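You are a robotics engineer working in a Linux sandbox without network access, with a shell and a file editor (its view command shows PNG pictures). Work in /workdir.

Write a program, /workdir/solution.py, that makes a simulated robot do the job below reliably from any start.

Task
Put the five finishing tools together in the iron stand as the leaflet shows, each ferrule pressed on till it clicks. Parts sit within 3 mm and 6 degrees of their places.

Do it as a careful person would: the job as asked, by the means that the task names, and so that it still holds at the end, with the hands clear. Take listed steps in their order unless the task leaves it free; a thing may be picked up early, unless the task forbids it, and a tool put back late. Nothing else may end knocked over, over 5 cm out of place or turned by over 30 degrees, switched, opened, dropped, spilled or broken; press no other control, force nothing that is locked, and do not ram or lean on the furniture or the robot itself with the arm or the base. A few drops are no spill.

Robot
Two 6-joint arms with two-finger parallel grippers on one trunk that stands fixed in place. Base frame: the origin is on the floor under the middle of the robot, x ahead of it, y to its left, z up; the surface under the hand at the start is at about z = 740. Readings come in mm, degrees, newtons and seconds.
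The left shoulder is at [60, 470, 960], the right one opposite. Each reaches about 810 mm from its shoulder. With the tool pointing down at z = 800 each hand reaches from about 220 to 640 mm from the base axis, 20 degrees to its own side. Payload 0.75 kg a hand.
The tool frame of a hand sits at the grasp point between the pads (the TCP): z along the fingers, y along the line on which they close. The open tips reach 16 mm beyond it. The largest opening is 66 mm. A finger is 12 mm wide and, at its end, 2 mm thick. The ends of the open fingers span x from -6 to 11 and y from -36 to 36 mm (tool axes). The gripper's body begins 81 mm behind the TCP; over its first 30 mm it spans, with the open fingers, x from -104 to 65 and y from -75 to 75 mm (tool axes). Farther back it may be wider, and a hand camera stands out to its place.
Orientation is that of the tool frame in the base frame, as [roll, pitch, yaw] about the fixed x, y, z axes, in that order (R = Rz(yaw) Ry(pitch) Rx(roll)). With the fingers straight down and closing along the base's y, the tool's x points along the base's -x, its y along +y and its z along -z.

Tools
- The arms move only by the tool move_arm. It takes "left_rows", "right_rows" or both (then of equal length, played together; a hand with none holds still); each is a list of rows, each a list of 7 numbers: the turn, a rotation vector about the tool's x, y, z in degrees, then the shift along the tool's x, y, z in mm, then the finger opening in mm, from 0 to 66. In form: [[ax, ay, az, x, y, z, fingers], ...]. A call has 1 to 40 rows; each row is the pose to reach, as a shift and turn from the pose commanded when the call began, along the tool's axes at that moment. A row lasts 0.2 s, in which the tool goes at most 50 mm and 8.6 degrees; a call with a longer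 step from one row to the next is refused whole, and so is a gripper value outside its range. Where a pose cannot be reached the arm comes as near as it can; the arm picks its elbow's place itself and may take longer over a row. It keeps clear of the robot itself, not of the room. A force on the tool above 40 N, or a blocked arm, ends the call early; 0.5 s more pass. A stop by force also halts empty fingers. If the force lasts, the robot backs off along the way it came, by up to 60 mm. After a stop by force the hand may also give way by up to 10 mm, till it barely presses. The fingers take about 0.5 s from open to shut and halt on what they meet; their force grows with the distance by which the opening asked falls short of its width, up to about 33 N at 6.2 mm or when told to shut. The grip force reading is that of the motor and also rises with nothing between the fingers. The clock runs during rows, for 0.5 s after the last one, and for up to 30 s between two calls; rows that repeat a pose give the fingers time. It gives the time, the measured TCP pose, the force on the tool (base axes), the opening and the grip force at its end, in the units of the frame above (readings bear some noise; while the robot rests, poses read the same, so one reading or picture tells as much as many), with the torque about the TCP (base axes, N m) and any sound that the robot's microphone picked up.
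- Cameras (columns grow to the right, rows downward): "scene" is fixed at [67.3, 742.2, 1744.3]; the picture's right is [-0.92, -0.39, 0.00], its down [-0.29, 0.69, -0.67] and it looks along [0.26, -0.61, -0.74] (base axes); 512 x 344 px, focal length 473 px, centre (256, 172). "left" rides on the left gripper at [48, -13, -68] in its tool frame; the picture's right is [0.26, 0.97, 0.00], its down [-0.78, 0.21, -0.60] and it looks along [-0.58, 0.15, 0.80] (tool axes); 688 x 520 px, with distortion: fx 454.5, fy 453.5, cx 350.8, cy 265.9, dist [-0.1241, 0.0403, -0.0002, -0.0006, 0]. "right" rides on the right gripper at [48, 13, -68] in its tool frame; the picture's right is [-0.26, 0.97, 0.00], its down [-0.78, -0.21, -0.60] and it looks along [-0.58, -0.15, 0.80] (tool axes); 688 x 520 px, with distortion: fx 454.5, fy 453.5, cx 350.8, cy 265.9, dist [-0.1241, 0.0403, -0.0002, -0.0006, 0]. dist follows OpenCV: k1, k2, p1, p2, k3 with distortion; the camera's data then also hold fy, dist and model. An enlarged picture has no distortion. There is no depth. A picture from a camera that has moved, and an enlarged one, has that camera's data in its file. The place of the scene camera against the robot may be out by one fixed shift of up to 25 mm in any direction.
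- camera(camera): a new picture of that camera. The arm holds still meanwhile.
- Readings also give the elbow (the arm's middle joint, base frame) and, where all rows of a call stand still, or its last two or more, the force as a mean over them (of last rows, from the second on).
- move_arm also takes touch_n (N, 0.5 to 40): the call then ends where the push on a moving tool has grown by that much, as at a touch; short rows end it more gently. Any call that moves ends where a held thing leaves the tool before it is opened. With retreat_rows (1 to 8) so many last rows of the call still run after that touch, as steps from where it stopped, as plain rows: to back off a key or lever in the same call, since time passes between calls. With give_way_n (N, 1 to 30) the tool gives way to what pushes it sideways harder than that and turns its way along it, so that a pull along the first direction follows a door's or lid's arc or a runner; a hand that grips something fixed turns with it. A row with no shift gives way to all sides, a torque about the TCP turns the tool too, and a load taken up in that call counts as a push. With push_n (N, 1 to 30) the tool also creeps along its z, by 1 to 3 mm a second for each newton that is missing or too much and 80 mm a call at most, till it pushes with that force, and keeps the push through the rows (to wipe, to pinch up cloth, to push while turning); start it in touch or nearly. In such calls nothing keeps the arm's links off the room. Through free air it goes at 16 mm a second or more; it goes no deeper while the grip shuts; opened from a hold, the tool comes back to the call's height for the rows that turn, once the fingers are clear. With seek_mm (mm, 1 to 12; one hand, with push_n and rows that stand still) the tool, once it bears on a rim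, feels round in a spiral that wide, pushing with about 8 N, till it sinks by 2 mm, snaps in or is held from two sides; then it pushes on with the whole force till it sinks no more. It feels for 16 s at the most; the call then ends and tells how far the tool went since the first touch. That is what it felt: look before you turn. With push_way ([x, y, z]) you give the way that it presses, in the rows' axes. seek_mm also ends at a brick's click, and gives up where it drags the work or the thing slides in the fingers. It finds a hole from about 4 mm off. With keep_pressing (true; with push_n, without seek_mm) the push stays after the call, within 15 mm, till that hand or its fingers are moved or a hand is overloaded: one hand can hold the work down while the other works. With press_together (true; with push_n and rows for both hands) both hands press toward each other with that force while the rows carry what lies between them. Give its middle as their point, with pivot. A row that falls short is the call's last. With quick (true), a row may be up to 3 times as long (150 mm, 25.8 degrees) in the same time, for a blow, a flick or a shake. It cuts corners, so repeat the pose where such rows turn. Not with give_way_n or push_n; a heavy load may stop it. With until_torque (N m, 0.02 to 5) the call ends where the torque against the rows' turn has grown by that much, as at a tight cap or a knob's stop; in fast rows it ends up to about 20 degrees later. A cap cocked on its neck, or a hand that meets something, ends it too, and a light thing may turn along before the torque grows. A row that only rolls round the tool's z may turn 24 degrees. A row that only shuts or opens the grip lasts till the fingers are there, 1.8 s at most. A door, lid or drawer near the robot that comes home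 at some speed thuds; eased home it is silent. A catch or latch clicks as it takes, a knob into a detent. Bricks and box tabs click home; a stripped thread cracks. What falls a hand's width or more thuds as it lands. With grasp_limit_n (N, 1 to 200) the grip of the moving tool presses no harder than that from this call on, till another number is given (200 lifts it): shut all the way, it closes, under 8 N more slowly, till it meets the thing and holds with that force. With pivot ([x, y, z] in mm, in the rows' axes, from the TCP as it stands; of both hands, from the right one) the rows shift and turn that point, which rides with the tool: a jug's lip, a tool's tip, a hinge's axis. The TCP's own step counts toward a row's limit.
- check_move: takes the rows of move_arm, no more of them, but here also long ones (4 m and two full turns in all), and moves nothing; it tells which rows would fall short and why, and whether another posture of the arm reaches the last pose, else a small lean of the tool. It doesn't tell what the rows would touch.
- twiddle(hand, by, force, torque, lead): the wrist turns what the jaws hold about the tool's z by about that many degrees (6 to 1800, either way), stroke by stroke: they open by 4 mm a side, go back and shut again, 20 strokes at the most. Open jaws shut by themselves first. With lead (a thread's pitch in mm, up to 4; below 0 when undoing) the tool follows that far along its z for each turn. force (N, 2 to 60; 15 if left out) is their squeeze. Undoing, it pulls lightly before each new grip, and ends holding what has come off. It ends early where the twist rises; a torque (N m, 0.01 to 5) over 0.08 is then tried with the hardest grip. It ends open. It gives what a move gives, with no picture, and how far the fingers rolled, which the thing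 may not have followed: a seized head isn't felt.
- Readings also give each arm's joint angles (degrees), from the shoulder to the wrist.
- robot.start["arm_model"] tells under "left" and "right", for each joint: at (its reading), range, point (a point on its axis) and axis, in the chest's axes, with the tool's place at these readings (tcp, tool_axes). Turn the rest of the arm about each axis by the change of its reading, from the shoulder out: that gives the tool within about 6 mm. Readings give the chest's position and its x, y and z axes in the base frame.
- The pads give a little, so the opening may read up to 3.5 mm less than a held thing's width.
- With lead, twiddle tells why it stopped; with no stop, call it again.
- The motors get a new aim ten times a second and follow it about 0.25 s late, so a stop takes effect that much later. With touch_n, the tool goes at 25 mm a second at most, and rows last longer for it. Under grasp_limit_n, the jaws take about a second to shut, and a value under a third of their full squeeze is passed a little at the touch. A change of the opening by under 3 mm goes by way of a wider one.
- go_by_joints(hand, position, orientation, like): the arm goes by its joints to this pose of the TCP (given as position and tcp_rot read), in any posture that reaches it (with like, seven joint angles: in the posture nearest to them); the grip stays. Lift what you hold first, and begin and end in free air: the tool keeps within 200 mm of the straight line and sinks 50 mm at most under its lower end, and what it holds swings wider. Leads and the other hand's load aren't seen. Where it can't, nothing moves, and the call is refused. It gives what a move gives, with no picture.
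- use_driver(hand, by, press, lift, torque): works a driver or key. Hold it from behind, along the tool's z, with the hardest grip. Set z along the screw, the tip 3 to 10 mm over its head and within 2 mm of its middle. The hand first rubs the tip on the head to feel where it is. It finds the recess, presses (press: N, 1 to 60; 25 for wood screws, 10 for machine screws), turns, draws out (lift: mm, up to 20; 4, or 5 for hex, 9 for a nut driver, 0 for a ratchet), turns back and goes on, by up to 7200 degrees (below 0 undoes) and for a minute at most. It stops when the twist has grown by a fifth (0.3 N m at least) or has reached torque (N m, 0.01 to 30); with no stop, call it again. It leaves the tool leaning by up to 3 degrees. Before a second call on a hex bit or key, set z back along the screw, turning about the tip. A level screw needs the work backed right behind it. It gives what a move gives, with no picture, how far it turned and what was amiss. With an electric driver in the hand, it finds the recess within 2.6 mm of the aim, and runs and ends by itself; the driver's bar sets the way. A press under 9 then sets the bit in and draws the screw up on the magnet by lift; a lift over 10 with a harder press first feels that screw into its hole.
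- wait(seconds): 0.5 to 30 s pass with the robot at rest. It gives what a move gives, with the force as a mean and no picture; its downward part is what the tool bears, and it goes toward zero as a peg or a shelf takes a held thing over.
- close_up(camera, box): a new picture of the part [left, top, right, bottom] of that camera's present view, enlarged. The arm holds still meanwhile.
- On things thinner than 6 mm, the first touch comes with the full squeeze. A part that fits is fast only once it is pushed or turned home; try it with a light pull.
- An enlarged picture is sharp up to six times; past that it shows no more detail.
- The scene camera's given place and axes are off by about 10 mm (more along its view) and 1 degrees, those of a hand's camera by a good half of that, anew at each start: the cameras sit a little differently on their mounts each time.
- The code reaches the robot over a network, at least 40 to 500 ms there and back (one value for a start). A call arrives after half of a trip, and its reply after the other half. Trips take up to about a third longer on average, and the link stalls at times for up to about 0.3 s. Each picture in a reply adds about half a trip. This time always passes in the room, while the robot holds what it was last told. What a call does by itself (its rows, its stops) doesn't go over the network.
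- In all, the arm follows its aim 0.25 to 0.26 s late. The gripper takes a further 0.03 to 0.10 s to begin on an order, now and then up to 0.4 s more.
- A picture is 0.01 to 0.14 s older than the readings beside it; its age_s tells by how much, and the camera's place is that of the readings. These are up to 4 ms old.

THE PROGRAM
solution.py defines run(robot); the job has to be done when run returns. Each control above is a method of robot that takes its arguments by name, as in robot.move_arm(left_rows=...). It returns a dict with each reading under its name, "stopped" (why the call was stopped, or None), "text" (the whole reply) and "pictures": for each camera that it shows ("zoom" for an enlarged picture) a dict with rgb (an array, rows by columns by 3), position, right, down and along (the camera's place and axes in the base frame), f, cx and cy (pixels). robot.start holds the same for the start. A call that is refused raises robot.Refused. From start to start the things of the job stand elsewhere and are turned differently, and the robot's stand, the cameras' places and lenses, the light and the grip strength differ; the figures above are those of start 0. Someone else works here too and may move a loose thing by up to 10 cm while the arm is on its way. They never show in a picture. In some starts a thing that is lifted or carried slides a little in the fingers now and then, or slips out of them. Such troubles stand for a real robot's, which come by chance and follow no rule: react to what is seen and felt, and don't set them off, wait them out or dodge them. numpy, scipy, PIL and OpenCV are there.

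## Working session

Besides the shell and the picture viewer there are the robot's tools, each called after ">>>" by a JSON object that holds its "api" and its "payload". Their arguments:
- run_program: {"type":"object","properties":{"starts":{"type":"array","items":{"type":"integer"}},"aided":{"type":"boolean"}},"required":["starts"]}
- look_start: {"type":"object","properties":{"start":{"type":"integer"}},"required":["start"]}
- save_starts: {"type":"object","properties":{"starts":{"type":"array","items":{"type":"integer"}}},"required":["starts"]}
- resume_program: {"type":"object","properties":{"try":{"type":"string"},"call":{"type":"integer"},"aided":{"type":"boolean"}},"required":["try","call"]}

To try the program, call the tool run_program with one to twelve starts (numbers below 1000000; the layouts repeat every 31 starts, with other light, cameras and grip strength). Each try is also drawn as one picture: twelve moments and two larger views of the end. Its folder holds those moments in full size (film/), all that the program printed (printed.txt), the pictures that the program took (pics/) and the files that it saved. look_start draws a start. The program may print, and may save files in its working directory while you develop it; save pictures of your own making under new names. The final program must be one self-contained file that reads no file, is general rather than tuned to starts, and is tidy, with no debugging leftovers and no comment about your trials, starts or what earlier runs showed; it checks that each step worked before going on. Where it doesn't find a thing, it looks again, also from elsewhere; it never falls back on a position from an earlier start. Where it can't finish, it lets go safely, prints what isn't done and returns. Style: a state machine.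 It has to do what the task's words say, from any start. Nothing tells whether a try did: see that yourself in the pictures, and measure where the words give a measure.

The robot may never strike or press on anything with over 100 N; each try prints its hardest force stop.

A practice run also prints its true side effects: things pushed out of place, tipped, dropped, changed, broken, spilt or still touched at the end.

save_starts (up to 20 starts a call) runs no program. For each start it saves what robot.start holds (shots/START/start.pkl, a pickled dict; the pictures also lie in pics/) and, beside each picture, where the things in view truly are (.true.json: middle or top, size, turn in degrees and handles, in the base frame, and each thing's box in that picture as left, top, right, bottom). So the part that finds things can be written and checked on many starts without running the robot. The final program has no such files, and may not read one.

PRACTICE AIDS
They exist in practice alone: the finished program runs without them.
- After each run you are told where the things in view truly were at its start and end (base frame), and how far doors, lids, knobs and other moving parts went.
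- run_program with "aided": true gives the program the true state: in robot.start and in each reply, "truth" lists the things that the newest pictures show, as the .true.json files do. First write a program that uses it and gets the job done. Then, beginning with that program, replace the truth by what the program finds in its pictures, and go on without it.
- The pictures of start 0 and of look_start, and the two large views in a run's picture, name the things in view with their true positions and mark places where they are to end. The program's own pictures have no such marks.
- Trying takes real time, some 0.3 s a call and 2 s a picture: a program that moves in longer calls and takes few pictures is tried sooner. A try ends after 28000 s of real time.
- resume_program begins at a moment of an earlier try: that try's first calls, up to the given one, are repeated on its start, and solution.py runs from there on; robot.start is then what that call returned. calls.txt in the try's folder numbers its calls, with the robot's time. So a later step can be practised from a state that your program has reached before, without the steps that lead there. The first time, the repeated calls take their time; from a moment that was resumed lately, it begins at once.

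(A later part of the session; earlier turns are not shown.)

```bash
cd /workdir && ls && wc -l src/*.py && du -sh . runs tmp && ls tmp && diff -r tmp/src_042 src | head -400
```

```text
build.py
dev
pics
runs
shots
solution.py
src
start0
tmp
   130 src/a_math.py
    87 src/b_shape.py
   147 src/c_view.py
   161 src/d_arm.py
   203 src/e_models.py
   221 src/f_belief.py
   272 src/g_fit.py
   453 src/h_find.py
   388 src/i_plan.py
   347 src/j_skill.py
   494 src/k_job.py
  2903 total
760M	.
CAP
a.png
b.png
ba006.pkl
beh.py
cal0.pkl
cal006.pkl
ch1.npy
ch11.npy
ch17.npy
ch18.npy
ch19.npy
ch23.npy
ch27.npy
ch30.npy
ch4.npy
ch6.npy
ch7.npy
ch9.npy
d.py
ed.py
final_043.py
g.py
g2.py
grounds.pkl
heads0.pkl
m0.txt
m11.txt
m17.txt
m18.txt
m19.txt
m2.txt
m23.txt
m27.txt
m4.txt
m7.txt
m9.txt
mock7
mock9
o1
o2
old
ref1.txt
ref2.txt
s4.py
s5.py
scenes0.png
scenes1.png
scenes2.png
sol_019.py
src_042
stiff.py
stiff2.py
stiff3.py
t.py
t1.py
t2.py
t3.py
diff -r tmp/src_042/a_math.py src/a_math.py
15a16
>     take_out        a part has come to lie where the tools bar the way to it: sets them aside for a while
diff -r tmp/src_042/h_find.py src/h_find.py
31c31
< def explained(shot, grow):
---
> def explained(shot, grow, but=None):
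33c33,34
<     return np.any([shot.silhouette(thing, grow) for thing in [shot.fingers, *shot.things] if shot.may_show(thing)], 0)
---
>     things = [thing for thing in [shot.fingers, *shot.things] if thing is not but and shot.may_show(thing)]
>     return np.any([shot.silhouette(thing, grow) for thing in things], 0)
131c132,141
< def find_heads(shot, kinds, leaning):
---
> def may_rest(shot, pixels, stand):
>     """Whether a patch shows over the top of the stand if that is given, and otherwise on the table."""
>     if stand:
>         spot = shot.on_level(pixels.mean(0), STAND_HEIGHT + 10)
>         return (abs(apply(inv(stand.pose), spot)[:2]) < (135, 40)).all()
>     return shot.shares(cv2.convexHull(pixels)[:, 0] * 1.3 - 0.3 * pixels.mean(0))["table"] >= 0.2
> 
> 
> def find_heads(shot, kinds, leaning, stand=None):
>     """Heads on the table or, if that is given, on the top of the stand."""
133,135c143,145
<     for pixels in (patch for mask in masks for patch in blobs(shot, mask & ~explained(shot, 2), 170, 1700)):
<         around = cv2.convexHull(pixels)[:, 0] * 1.3 - 0.3 * pixels.mean(0)
<         if shot.shares(around)["table"] < 0.2 or shot.shares(pixels)["yellow"] < 0.15:
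---
>     bed = pose(None, STAND_HEIGHT * bool(stand) * UP)
>     for pixels in (patch for mask in masks for patch in blobs(shot, mask & ~explained(shot, 2, stand), 170, 1700)):
>         if not may_rest(shot, pixels, stand) or shot.shares(pixels)["yellow"] < 0.15:
137c147
<         fits = [try_poses(shot, kind, placed(shot, pixels, kind.rests, kind.shape, 15), 3, 1 + (kind.fold == 0))
---
>         fits = [try_poses(shot, kind, placed(shot, pixels, bed @ kind.rests, kind.shape, 15), 3, 1 + (kind.fold == 0))
143c153
<                 rests = [resting(kind.shape, ry(tilt) @ rz(roll)) for tilt in tilts for roll in rolls]
---
>                 rests = [bed @ resting(kind.shape, ry(tilt) @ rz(roll)) for tilt in tilts for roll in rolls]
278a289,292
>     def add(self, thing, doubt):
>         self.things.append(thing)
>         self.belief.add(thing, doubt)
> 
432c446,447
<                    find_lying_ferrules(shot) if thorough and len(self.all(FERRULE)) < 5 else ()]
---
>                    find_lying_ferrules(shot) if thorough and len(self.all(FERRULE)) < 5 else (),
>                    find_heads(shot, heads, heads, self.stand) if thorough and self.stand else ()]
436,437c451
<                 self.things.append(thing)
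<                 self.belief.add(thing, thing.freedom * 5 ** 2 + ANYWHERE)
---
>                 self.add(thing, thing.freedom * 5 ** 2 + ANYWHERE)
diff -r tmp/src_042/k_job.py src/k_job.py
11c11,12
< MOST_STATES, MOST_MISHAPS, MOST_SEARCHES, MOST_SHOVES, MOST_MENDS, MOST_REVIEWS = 700, 40, 3, 8, 5, 6
---
> MOST_STATES, MOST_MISHAPS, MOST_SEARCHES = 700, 40, 3
> MOST_SHOVES, MOST_REMOVALS, MOST_MENDS, MOST_REVIEWS = 8, 10, 5, 6
36c37
<         self.mishaps = self.searches = self.shoves = self.reviews = self.stand_doubts = 0
---
>         self.mishaps = self.searches = self.shoves = self.removals = self.reviews = self.stand_doubts = 0
188c189
<         state = self.fetch_early() if step[0][0] is HANDLE else None
---
>         state = self.fetch_early()
217c218
<         """Takes up a part that is hard to get at, or first a neighbour that is in the way, or pushes it aside."""
---
>         """Takes up a part that is hard to get at, or first one that is in the way, or pushes it aside."""
229a231,236
>         if hardship + 6 * len(part.failed_grips) > 45 and self.fitted and self.removals < MOST_REMOVALS:
>             cost, slots = self.tools_in_the_way(part)
>             if slots and cost < min(hardship - 10, HOPELESS):
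>                 self.reachable.discard(part)
>                 self.slot = max((slot for slot in slots if slot[0] is not FERRULE), key=SLOTS.index)
>                 return self.take_out
231a239,248
>     def tools_in_the_way(self, part):
>         """The slots of the tools without which a loose part is best reached, after the cost of reaching it then."""
>         options = []
>         for first, last in itertools.combinations_with_replacement(range(5), 2):
>             slots = [(kind, k) for kind, k in self.fitted if first <= k <= last and (HANDLE, k) in self.fitted]
>             if last - first < 3:
>                 obstacles = self.obstacles(part, *map(self.fitted.get, slots))
>                 options.append((self.best_pick(part, obstacles=obstacles, count=12000).cost + 2 * len(slots), slots))
>         return min(options, key=lambda option: option[0])
> 
245a263,291
>     def regrip(self, goal):
>         """Takes the fitted part at hand where it sits, to bring it to a pose near by. Tells whether it could."""
>         part = self.part
>         grasps, width = part.kind.grasps.reshape(-1, 4, 4), part.kind.width
>         obstacles = self.obstacles(*[mate for (_, k), mate in self.fitted.items() if k == self.slot[1]])
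>         costs = np.array([sum(gripping_cost(hand, obstacles, T @ grasps, width, 0) for T in (part.pose, goal))
>                           + blindness(hand, part.kind, grasps) + part.kind.fouling.ravel() for hand in self.hands])
>         costs += aversion(part, part.pose @ grasps)
>         if not np.isfinite(costs.min()):
>             return False
>         which, best = np.unravel_index(costs.argmin(), costs.shape)
>         self.grip(part, SimpleNamespace(hand=self.hands[which], grasp=grasps[best], width=width, span=width))
>         del self.fitted[self.slot]
>         return True
> 
>     def take_out(self):
>         """Draws a head out of its handle, or a handle with its ferrule out of the stand, to set it aside a while."""
>         kind, k = self.slot
>         part = self.part = self.fitted[self.slot]
>         self.removals += 1
>         if not self.regrip(shifted(part.pose, kind.depth * UP)):
>             return self.choose
>         if kind is HANDLE and self.fitted.get((FERRULE, k)) in self.world.things:
>             self.world.forget(self.fitted[FERRULE, k])
>         self.slot, stations = None, np.linspace(kind.depth, 0, 5)
>         self.approach(shifted(self.hand.tool(), (kind.depth + 5) * UP), part.local[:3, 3], UP, stations)
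>         self.rise(20)
>         return self.weigh_up
> 
366,368c412,417
<         elif fault and self.mends[slot] < MOST_MENDS:
<             return self.mend
<         return self.choose
---
>             return self.choose
>         ferrule = self.fitted.get((FERRULE, slot[1]))
>         if ferrule and ferrule not in self.world.things:        # it has come back on its handle
>             ferrule.local = self.place(FERRULE, slot[1])
>             self.world.add(ferrule, ferrule.freedom * 3 ** 2)
>         return self.mend if fault and self.mends[slot] < MOST_MENDS else self.choose
376,380c425
<         obstacles, grasps = self.obstacles(part, *self.bearers(*slot)), part.kind.grasps.reshape(-1, 4, 4)
<         costs = np.array([sum(gripping_cost(hand, obstacles, T @ grasps, part.kind.width, 0) for T in (part.pose, goal))
<                           + blindness(hand, part.kind, grasps) + part.kind.fouling.ravel() for hand in self.hands])
<         costs += aversion(part, part.pose @ grasps)
<         if not np.isfinite(costs.min()):
---
>         if not self.regrip(goal):
382,385d426
<         which, best = np.unravel_index(costs.argmin(), costs.shape)
<         width = part.kind.width
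<         self.grip(part, SimpleNamespace(hand=self.hands[which], grasp=grasps[best], width=width, span=width))
<         del self.fitted[slot]
```

```bash
cd /workdir && cat src/k_job.py
```

```text
# ---------------------------------------------------------------------------------------------------------------------
# The job, as a state machine: each state does its work and returns the next one
# ---------------------------------------------------------------------------------------------------------------------

# The leaflet's steps. A slot is a kind of part and the number of a socket.
STEPS = [[(HANDLE, k) for k in range(5)], [(FERRULE, k) for k in range(5)],
         *[[(HEADS[TOOLS[k][1]], k) for k in group] for group in ((0, 1, 2), (3, 4))]]
SLOTS = [slot for step in STEPS for slot in step]
SURVEY = [[(470, 70), (480, 230), (560, 130), (570, 320), (460, 410), (320, 380), (310, 220), (310, 60)],
          [(470, 40), (310, -30), (320, -210), (470, -210), (600, -230), (570, -60)]]
MOST_STATES, MOST_MISHAPS, MOST_SEARCHES = 700, 40, 3
MOST_SHOVES, MOST_REMOVALS, MOST_MENDS, MOST_REVIEWS = 8, 10, 5, 6


def slot_name(kind, k):
    return f"the {TOOLS[k][0]} tool's {kind.name}"


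def suits(part, slot):
    return part.kind is slot[0] and (part.kind is not HANDLE or part.colour == COLOURS[slot[1]])


def upright(T, origin):
    return pose(turn_onto(T[:3, 2], UP) @ T[:3, :3], origin)


class Job(Worker):
    def __init__(self, robot):
        super().__init__(robot)
        self.fitted = {}                            # the part in each slot that is filled
        self.faults = {}                            # what was amiss with each at its last check
        self.mends = dict.fromkeys(SLOTS, 0)
        self.shots = []                             # the pictures that the chart is carved from
        self.reachable = set()                      # the parts that are known not to get out of reach
        self.part = self.pick = None                # the part at hand and its grasp
        self.slot = self.turn = None                # where it is to go, and in which of the turns that look alike
        self.mishaps = self.searches = self.shoves = self.removals = self.reviews = self.stand_doubts = 0

    def run(self):
        state = self.begin
        for _ in range(MOST_STATES):
            try:
                state = state()
            except (Mishap, self.robot.Refused):
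                self.mishaps += 1
                state = self.recover if self.mishaps <= MOST_MISHAPS else None
            if state is None:
                break
        self.finish()

    # What belongs where

    def planned_place(self, kind, k):
        height = HANDLE.seat + (kind.seat if kind is not HANDLE else 0)
        return self.world.stand.pose @ pose(None, (SOCKETS[k], 0, height))

    def bearers(self, kind, k):
        """The fitted parts under a slot, from the bottom up."""
        return [self.fitted[slot] for slot in SLOTS[:SLOTS.index((kind, k))] if slot[1] == k and slot in self.fitted]

    def place(self, kind, k):
        """Where a part belongs, given where the top of its bearer is."""
        T = self.planned_place(kind, k)
        for bearer in self.bearers(kind, k)[-1:]:
            T[:2, 3] = apply(bearer.pose, 2 * bearer.kind.shape.middle)[:2]
        return T

    def goal(self):
        return self.place(*self.slot) @ self.turn

    def loose(self):
        return [thing for thing in self.world.things if thing.loose]

    def candidates(self, slot):
        return sorted((part for part in self.loose() if suits(part, slot)), key=lambda part: not part.certain)

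    def doubtful(self, part):
        return not part.certain or part.kind.name in HEADS and len(self.world.all(part.kind)) > 1

    def open_slots(self):
        return [slot for slot in SLOTS if slot not in self.fitted]

    def missing(self):
        slots = self.open_slots()
        ferrules = sum(kind is FERRULE for kind, _ in slots)
        return [slot for slot in slots
                if sum(part.certain for part in self.candidates(slot)) < (ferrules if slot[0] is FERRULE else 1)]

    # Finding

    def begin(self):
        for hand in self.hands:
            hand.jump(PARKED)
        return self.survey

    def survey_view(self, thorough=False):
        shot = self.look(thorough)
        for head in [thing for thing in self.loose() if thing.kind.name in HEADS]:
            wanted = head.close_looks < 2 + thorough or thorough and self.doubtful(head)
            if wanted and head in self.world.things and shot.plainly_shows(head):
                self.study(head)
        return shot.shed()

    def survey(self):
        """Looks over the whole table with both hands, and charts it."""
        shots = []
        for hand, spots in zip(self.hands, SURVEY):
            self.use(hand)
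            for spot in spots:
                q, cost = plan_view(hand, self.obstacles(), np.r_[spot, TABLE], 330, -UP)
                if np.isfinite(cost):
                    self.travel(q)
                    shots.append(self.survey_view())
        self.shots = shots
        self.world.draw_chart(shots)
        return self.find_stand

    def find_stand(self):
        """Makes sure of the stand and of the end at which its label is."""
        world = self.world
        for attempt in range(12):
            if world.stand_known:
                world.anchor()
                return self.choose
            if world.stand:
                side = 1 if attempt % 2 else -1
                point = apply(world.stand.pose, [85 * side, 24 * side, 20])
                found = self.go_to_view(point, 260 + 10 * attempt, -UP - side * world.stand.pose[:3, 1])
            else:
                found = self.go_to_view(np.array([430 + 90 * (attempt % 2), 300 - 80 * (attempt // 2), TABLE]), 380)
            if found:
                self.look()
        return None

    def search_views(self):
        """Where to look for missing parts: at doubtful ones, round where one was last known to be, then all over."""
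        for thing in self.loose():
            if self.doubtful(thing):
                yield thing.middle, 220, -UP
                yield thing.middle, 220, -UP - 0.7 * thing.pose[:3, 2] * [1, 1, 0] + [0.2, 0.2, 0]
        if self.hint is not None:
            for step in ((0, 0), (0, 110), (-110, 0), (0, -110), (90, 0)):
                yield np.r_[self.hint[:2] + step, TABLE], 280, -UP
        slant = 0.35 * rz(2.1 * self.searches)[0]
        for spot in itertools.chain(*SURVEY):
            yield np.r_[spot, TABLE] - 90 * slant, 300, slant - UP

    def search(self):
        self.searches += 1
        shots = []
        for view in self.search_views():
            if self.missing() and self.go_to_view(*view):
                shots.append(self.survey_view(thorough=True))
        if not self.fitted:
            self.world.draw_chart(self.shots + shots)
        if not self.missing():
            self.searches = 0
        return self.choose

    # Choosing

    def best_pick(self, part, fits=NO_FIT, obstacles=None, count=3000):
        obstacles = obstacles or self.obstacles(part)
        if part.kind is FERRULE and part.pose[2, 2] < 0.5:      # either end of a lying one may become its top
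            twins = [Thing(FERRULE, part.pose @ T) for T in (np.eye(4), pose(rx(np.pi), 2 * FERRULE.shape.middle))]
            part.local = min(twins, key=lambda twin: Pick(self.hands, obstacles, twin, fits, count).cost).pose
        return Pick(self.hands, obstacles, part, fits, count + self.mishaps)

    def fitting_costs(self, slot, obstacles):
        return [fitting_costs(hand, obstacles, slot[0], self.place(*slot)) for hand in self.hands]

    def take(self, part, pick, slot=None):
        self.part, self.pick, self.slot = part, pick, slot if pick.width == part.kind.width else None
        return self.pick_up

    def choose(self):
        """Chooses the next part of the leaflet's present step, and the grasp for it."""
        world, slots = self.world, self.open_slots()
        if not slots:
            return self.review
        if not world.stand_known:
            return self.find_stand
        step = next([slot for slot in step if slot in slots] for step in STEPS if set(step) & set(slots))
        ready = [slot for slot in step if self.candidates(slot)]
        if self.missing() and self.searches < MOST_SEARCHES + 2 * (not ready):
            return self.search
        if not ready:
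            return None
        state = self.fetch_early()
        if state:
            return state
        options = []
        for slot in ready[:1] if step[0][0] is FERRULE else ready:
            fits = self.fitting_costs(slot, self.obstacles())
            for part in self.candidates(slot):
                pick = self.best_pick(part, fits)
                options.append((pick.cost + 1.5 * (pick.hand is not self.hand), part, pick, slot))
                if options[-1][0] < 6:
                    return self.take(part, pick, slot)
        cost, part, pick, slot = min(options, key=lambda option: option[0])
        return self.take(part, pick, slot) if cost < 16 else self.work_free(part, slot)

    def fetch_early(self):
        """Takes up a part that will be out of reach once the tools stand in the way."""
        tools = [Thing(kind, self.planned_place(kind, k)) for kind, k in STEPS[0] + STEPS[2]]
        for part in self.loose():
            if part.kind is not HANDLE and part.certain and part not in self.reachable:
                stays = [thing for thing in self.world.things if thing.kind is not HANDLE and thing is not part]
                later = Obstacles(stays + tools[:5 if part.kind is FERRULE else 8], self.world.chart)
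                if part.relays < 2 and self.best_pick(part, obstacles=later).cost > 15 + 4 * part.relays:
                    state = self.work_free(part, None)
                    if state:
                        return state
                self.reachable.add(part)
        return None

    def work_free(self, part, slot):
        """Takes up a part that is hard to get at, or first one that is in the way, or pushes it aside."""
        pick = self.best_pick(part, count=12000)
        hardship = pick.cost - 4 * part.relays
        for other in sorted(self.loose(), key=lambda other: norm(other.middle - part.middle))[1:4]:
            if hardship > 18 and other.relays < 3 and norm(other.middle - part.middle) < 140:
                without = self.best_pick(part, obstacles=self.obstacles(part, other), count=12000)
                if without.cost < min(pick.cost - 5, 35) and self.best_pick(other).cost < min(pick.cost, 35):
                    return self.take(other, self.best_pick(other))
        if hardship + 2 * len(part.failed_grips) > 25 and self.shoves < MOST_SHOVES:
            shove = Shove(self.hands, self.obstacles(part), part, 30000 + self.shoves)
            if shove.cost < hardship - 3:
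                self.part, self.pick, self.slot = part, shove, None
                return self.shove
        if hardship + 6 * len(part.failed_grips) > 45 and self.fitted and self.removals < MOST_REMOVALS:
            cost, slots = self.tools_in_the_way(part)
            if slots and cost < min(hardship - 10, HOPELESS):
                self.reachable.discard(part)
                self.slot = max((slot for slot in slots if slot[0] is not FERRULE), key=SLOTS.index)
                return self.take_out
        return self.take(part, pick, slot) if pick.cost < HOPELESS else None

    def tools_in_the_way(self, part):
        """The slots of the tools without which a loose part is best reached, after the cost of reaching it then."""
        options = []
        for first, last in itertools.combinations_with_replacement(range(5), 2):
            slots = [(kind, k) for kind, k in self.fitted if first <= k <= last and (HANDLE, k) in self.fitted]
            if last - first < 3:
                obstacles = self.obstacles(part, *map(self.fitted.get, slots))
                options.append((self.best_pick(part, obstacles=obstacles, count=12000).cost + 2 * len(slots), slots))
        return min(options, key=lambda option: option[0])

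    # Handling

    def pick_up(self):
        self.turn = None
        self.grip(self.part, self.pick)
        self.rise(8, 35)
        return self.weigh_up

    def shove(self):
        self.shoves, self.searches = self.shoves + 1, 0
        self.push_aside(self.part, self.pick)
        self.look()
        return self.choose

    def regrip(self, goal):
        """Takes the fitted part at hand where it sits, to bring it to a pose near by. Tells whether it could."""
        part = self.part
        grasps, width = part.kind.grasps.reshape(-1, 4, 4), part.kind.width
        obstacles = self.obstacles(*[mate for (_, k), mate in self.fitted.items() if k == self.slot[1]])
        costs = np.array([sum(gripping_cost(hand, obstacles, T @ grasps, width, 0) for T in (part.pose, goal))
                          + blindness(hand, part.kind, grasps) + part.kind.fouling.ravel() for hand in self.hands])
        costs += aversion(part, part.pose @ grasps)
        if not np.isfinite(costs.min()):
            return False
        which, best = np.unravel_index(costs.argmin(), costs.shape)
        self.grip(part, SimpleNamespace(hand=self.hands[which], grasp=grasps[best], width=width, span=width))
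        del self.fitted[self.slot]
        return True

    def take_out(self):
        """Draws a head out of its handle, or a handle with its ferrule out of the stand, to set it aside a while."""
        kind, k = self.slot
        part = self.part = self.fitted[self.slot]
        self.removals += 1
        if not self.regrip(shifted(part.pose, kind.depth * UP)):
            return self.choose
        if kind is HANDLE and self.fitted.get((FERRULE, k)) in self.world.things:
            self.world.forget(self.fitted[FERRULE, k])
        self.slot, stations = None, np.linspace(kind.depth, 0, 5)
        self.approach(shifted(self.hand.tool(), (kind.depth + 5) * UP), part.local[:3, 3], UP, stations)
        self.rise(20)
        return self.weigh_up

    def weigh_up(self):
        """Sees how the part lies in the hand, and whether it can be fitted so."""
        part = self.part
        if part.kind.name in HEADS:
            self.study(part)
        if part.kind.name not in HEADS or part.misses:
            self.look()
        if part.misses > 1 and part.relays < 3:
            self.slot = None
        return self.fit if self.choose_turn() < 7 + 5 * part.relays else self.relay

    def choose_turn(self):
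        """Chooses in which of its like turns the held part is best fitted, and tells the cost of that."""
        part = self.part
        if not self.slot or not suits(part, self.slot):
            return np.inf
        turns = alike(part.kind, np.eye(4))
        tools = self.place(*self.slot) @ turns @ inv(part.local)
        costs = gripping_cost(self.hand, self.obstacles(), tools, part.kind.width, 0.0)
        self.turn = turns[costs.argmin()]
        return costs.min() + max(blindness(self.hand, part.kind, inv(part.local)) - 2.5, 0)

    def relay(self):
        """Sets the part down where it can be taken up better, unless it can be fitted as well straight away."""
        part, now = self.part, self.obstacles()
        things = [thing for thing in self.world.things if not thing.holder]
        later = Obstacles(things + [Thing(HANDLE, self.planned_place(*slot)) for slot in STEPS[0]], self.world.chart)
        slot = next(slot for slot in self.open_slots() + SLOTS if suits(part, slot))
        cost, rest = plan_relay(self.hands, self.hand, now, later, part.kind, inv(part.local),
                                self.fitting_costs(slot, now))
        if self.choose_turn() < cost + 3:
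            return self.fit
        part.relays, self.turn = part.relays + 1, None
        if rest is None:
            self.put_back()
        else:
            self.set_down(rest)
        self.look()
        return self.choose

    def fit(self):
        """Carries the part over its place and enters it."""
        part, held = self.part, self.part.local
        self.travel(self.hand.joints(shifted(self.goal(), (part.kind.depth + 20) * UP) @ inv(held)))
        if not (self.look().fits.get(self.world.stand) or self.fitted or self.stand_doubts):
            return self.doubt_stand
        if part.shifted_from(held):
            raise Mishap("the held part has shifted")
        self.enter(self.goal)
        return self.seat

    def doubt_stand(self):
        """Looks whether the empty stand is still where it was. If not, puts the part back and finds it anew."""
        stand = self.world.stand
        self.stand_doubts += 1
        for aside in (-70, 70):
            if self.go_to_view(stand.middle + [aside, 0, 0], 360) and self.look().fits.get(stand):
                return self.fit
        self.turn = None
        self.put_back()
        self.world.forget(stand)
        return self.choose

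    def depth(self):
        """How deep the held part is in its place, or over it; minus infinity where it is elsewhere."""
        off = None if self.turn is None else (self.part.pose - self.goal())[:3, 3]
        return self.part.kind.depth - off[2] if off is not None and norm(off[:2]) < 6 else -np.inf

    def seat(self):
        self.push_home(self.goal)
        if self.depth() < self.part.kind.safe_depth and not self.part.clicked:
            raise Mishap("the part sticks")
        return self.release

    def release(self):
        """Leaves the part in its place. All but a ferrule sink home by their own weight."""
        part, left = self.part, self.part.kind.depth - self.depth()
        T = upright(part.pose, self.goal()[:3, 3])
        proud = part.kind is FERRULE and not part.clicked
        self.fitted[self.slot], self.turn = part, None
        self.let_go(shifted(T, proud * np.clip(left, 0, 10) * UP), 6 if proud or left > 2.5 else 1.5, fitted=True)
        return self.check

    # Checking

    def fault(self, slot):
        """What is amiss with a fitted part, if anything."""
        part = self.fitted[slot]
        off = inv(self.planned_place(*slot)) @ part.pose
        if norm(off[:2, 3]) > 5 or off[2, 2] < 0.98 or off[2, 3] > part.kind.depth - 1:
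            return "out"
        home = part.clicked or self.mends[slot] > 1 and off[2, 3] < 0.8       # a click may go unheard
        if not home if part.kind is FERRULE else off[2, 3] > 3:
            return "high"
        if part.kind.fold and abs(wrap(heading(off[:2, 0]), 2 * np.pi / part.kind.fold)) > 3 * DEG:
            return "turned"
        return None

    def inspect(self, slot):
        """Looks at a fitted part from where the hand is, and tells its fault."""
        part = self.fitted[slot]
        seen = self.look().fits.get(part)
        if part.kind is not HANDLE or not seen:
            seen = self.look_closely(part.middle, 40).fits.get(part) or seen
        return self.fault(slot) if seen else "out"

    def check(self):
        """Looks whether the part sits as it should. What is in doubt from close by is judged anew from above."""
        slot = self.slot
        part, fault = self.fitted[slot], self.inspect(slot)
        sidelong = part.kind.fold and unit(self.hand.camera()[:3, 3] - part.middle)[2] < 0.35
        for side in (-0.6, 0.6, 0):
            toward = side * self.world.stand.pose[:3, 1] - UP
            if (sidelong or fault == "out") and self.go_to_view(part.middle, 200, toward):
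                self.world.put(part, upright(part.pose, (*self.place(*slot)[:2, 3], part.pose[2, 3])), 3, fitted=True)
                fault, sidelong = self.inspect(slot), False
        self.faults[slot] = fault
        if fault == "out":
            self.hint = part.middle
            self.world.forget(self.fitted.pop(slot))
            return self.choose
        ferrule = self.fitted.get((FERRULE, slot[1]))
        if ferrule and ferrule not in self.world.things:        # it has come back on its handle
            ferrule.local = self.place(FERRULE, slot[1])
            self.world.add(ferrule, ferrule.freedom * 3 ** 2)
        return self.mend if fault and self.mends[slot] < MOST_MENDS else self.choose

    def mend(self):
        """Takes a fitted part again where it sits, to push it home or to turn it right."""
        slot = self.slot
        part = self.part = self.fitted[slot]
        self.mends[slot] += 1
        goal = nearest_alike(part.kind, self.place(*slot), part.pose)
        if not self.regrip(goal):
            return self.choose
        self.turn = inv(self.place(*slot)) @ goal
        self.look_closely(part.middle, 36)
        if part.kind.fold:
            start, weights = part.pose, np.diag(1 / tolerance(1.2, 1.5, 2, 1))
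            change = gap(start, shifted(self.goal(), UP * max(part.kind.depth - self.depth(), 1.5)))
            for share in np.linspace(0, 1, int(norm(change[3:]) / (7 * DEG)) + 2)[1:]:
                self.steer(nudged(start, share * change) @ inv(part.local), part.local[:3, 3], weights, 6)
        return self.seat

    def review(self):
        """Looks over all five tools once more."""
        self.reviews += 1
        for slot in SLOTS[-5:]:
            head = self.fitted[slot]
            if self.go_to_view(head.middle, 200):
                self.look()
                self.look_closely(head.middle, 40)
            if (head.misses > 1 or self.fault(slot)) and self.mends[slot] < MOST_MENDS and self.reviews < MOST_REVIEWS:
                self.slot = slot
                return self.check
        return None

    # When things go wrong

    def recover(self):
        """Gets clear after a mishap and takes stock."""
        hand, part, world = self.hand, self.hand.load, self.world
        if part and self.depth() > (-25 if hand.slipped else part.kind.safe_depth):
            return self.release
        if hand.slipped:
            self.hint, hand.load = part.middle, None
            world.forget(part)
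        elif part:
            part.troubles += 1
            self.rise(8, 35)
            self.slot = self.slot if part.troubles % 2 else None
            return self.weigh_up
        if hand.opening < 10:
            self.verify(hand.set_fingers(30))
        self.back_off()
        self.look()
        for thing in self.loose():
            if thing.misses > 1:
                world.forget(thing)
        return self.check if self.slot in self.fitted else self.choose if self.shots else self.survey

    def finish(self):
        """Lets go of whatever is held, takes the hands clear and tells what is not done."""
        for _ in range(3):
            try:
                if self.hand.load and self.depth() > self.part.kind.safe_depth:
                    self.release()
                elif self.hand.load and not self.hand.slipped:
                    self.put_back()
                self.hand.load = None
                for hand in sorted(self.hands, key=lambda hand: hand is not self.hand):
                    self.hand = hand
                    self.travel(WITHDRAWN[hand.side])
                break
            except (Mishap, self.robot.Refused):
                continue
        undone = [slot_name(*slot) for slot in SLOTS if slot not in self.fitted or self.faults.get(slot)]
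        if undone:
            print("Not done:", ", ".join(undone))


def run(robot):
    Job(robot).run()
```

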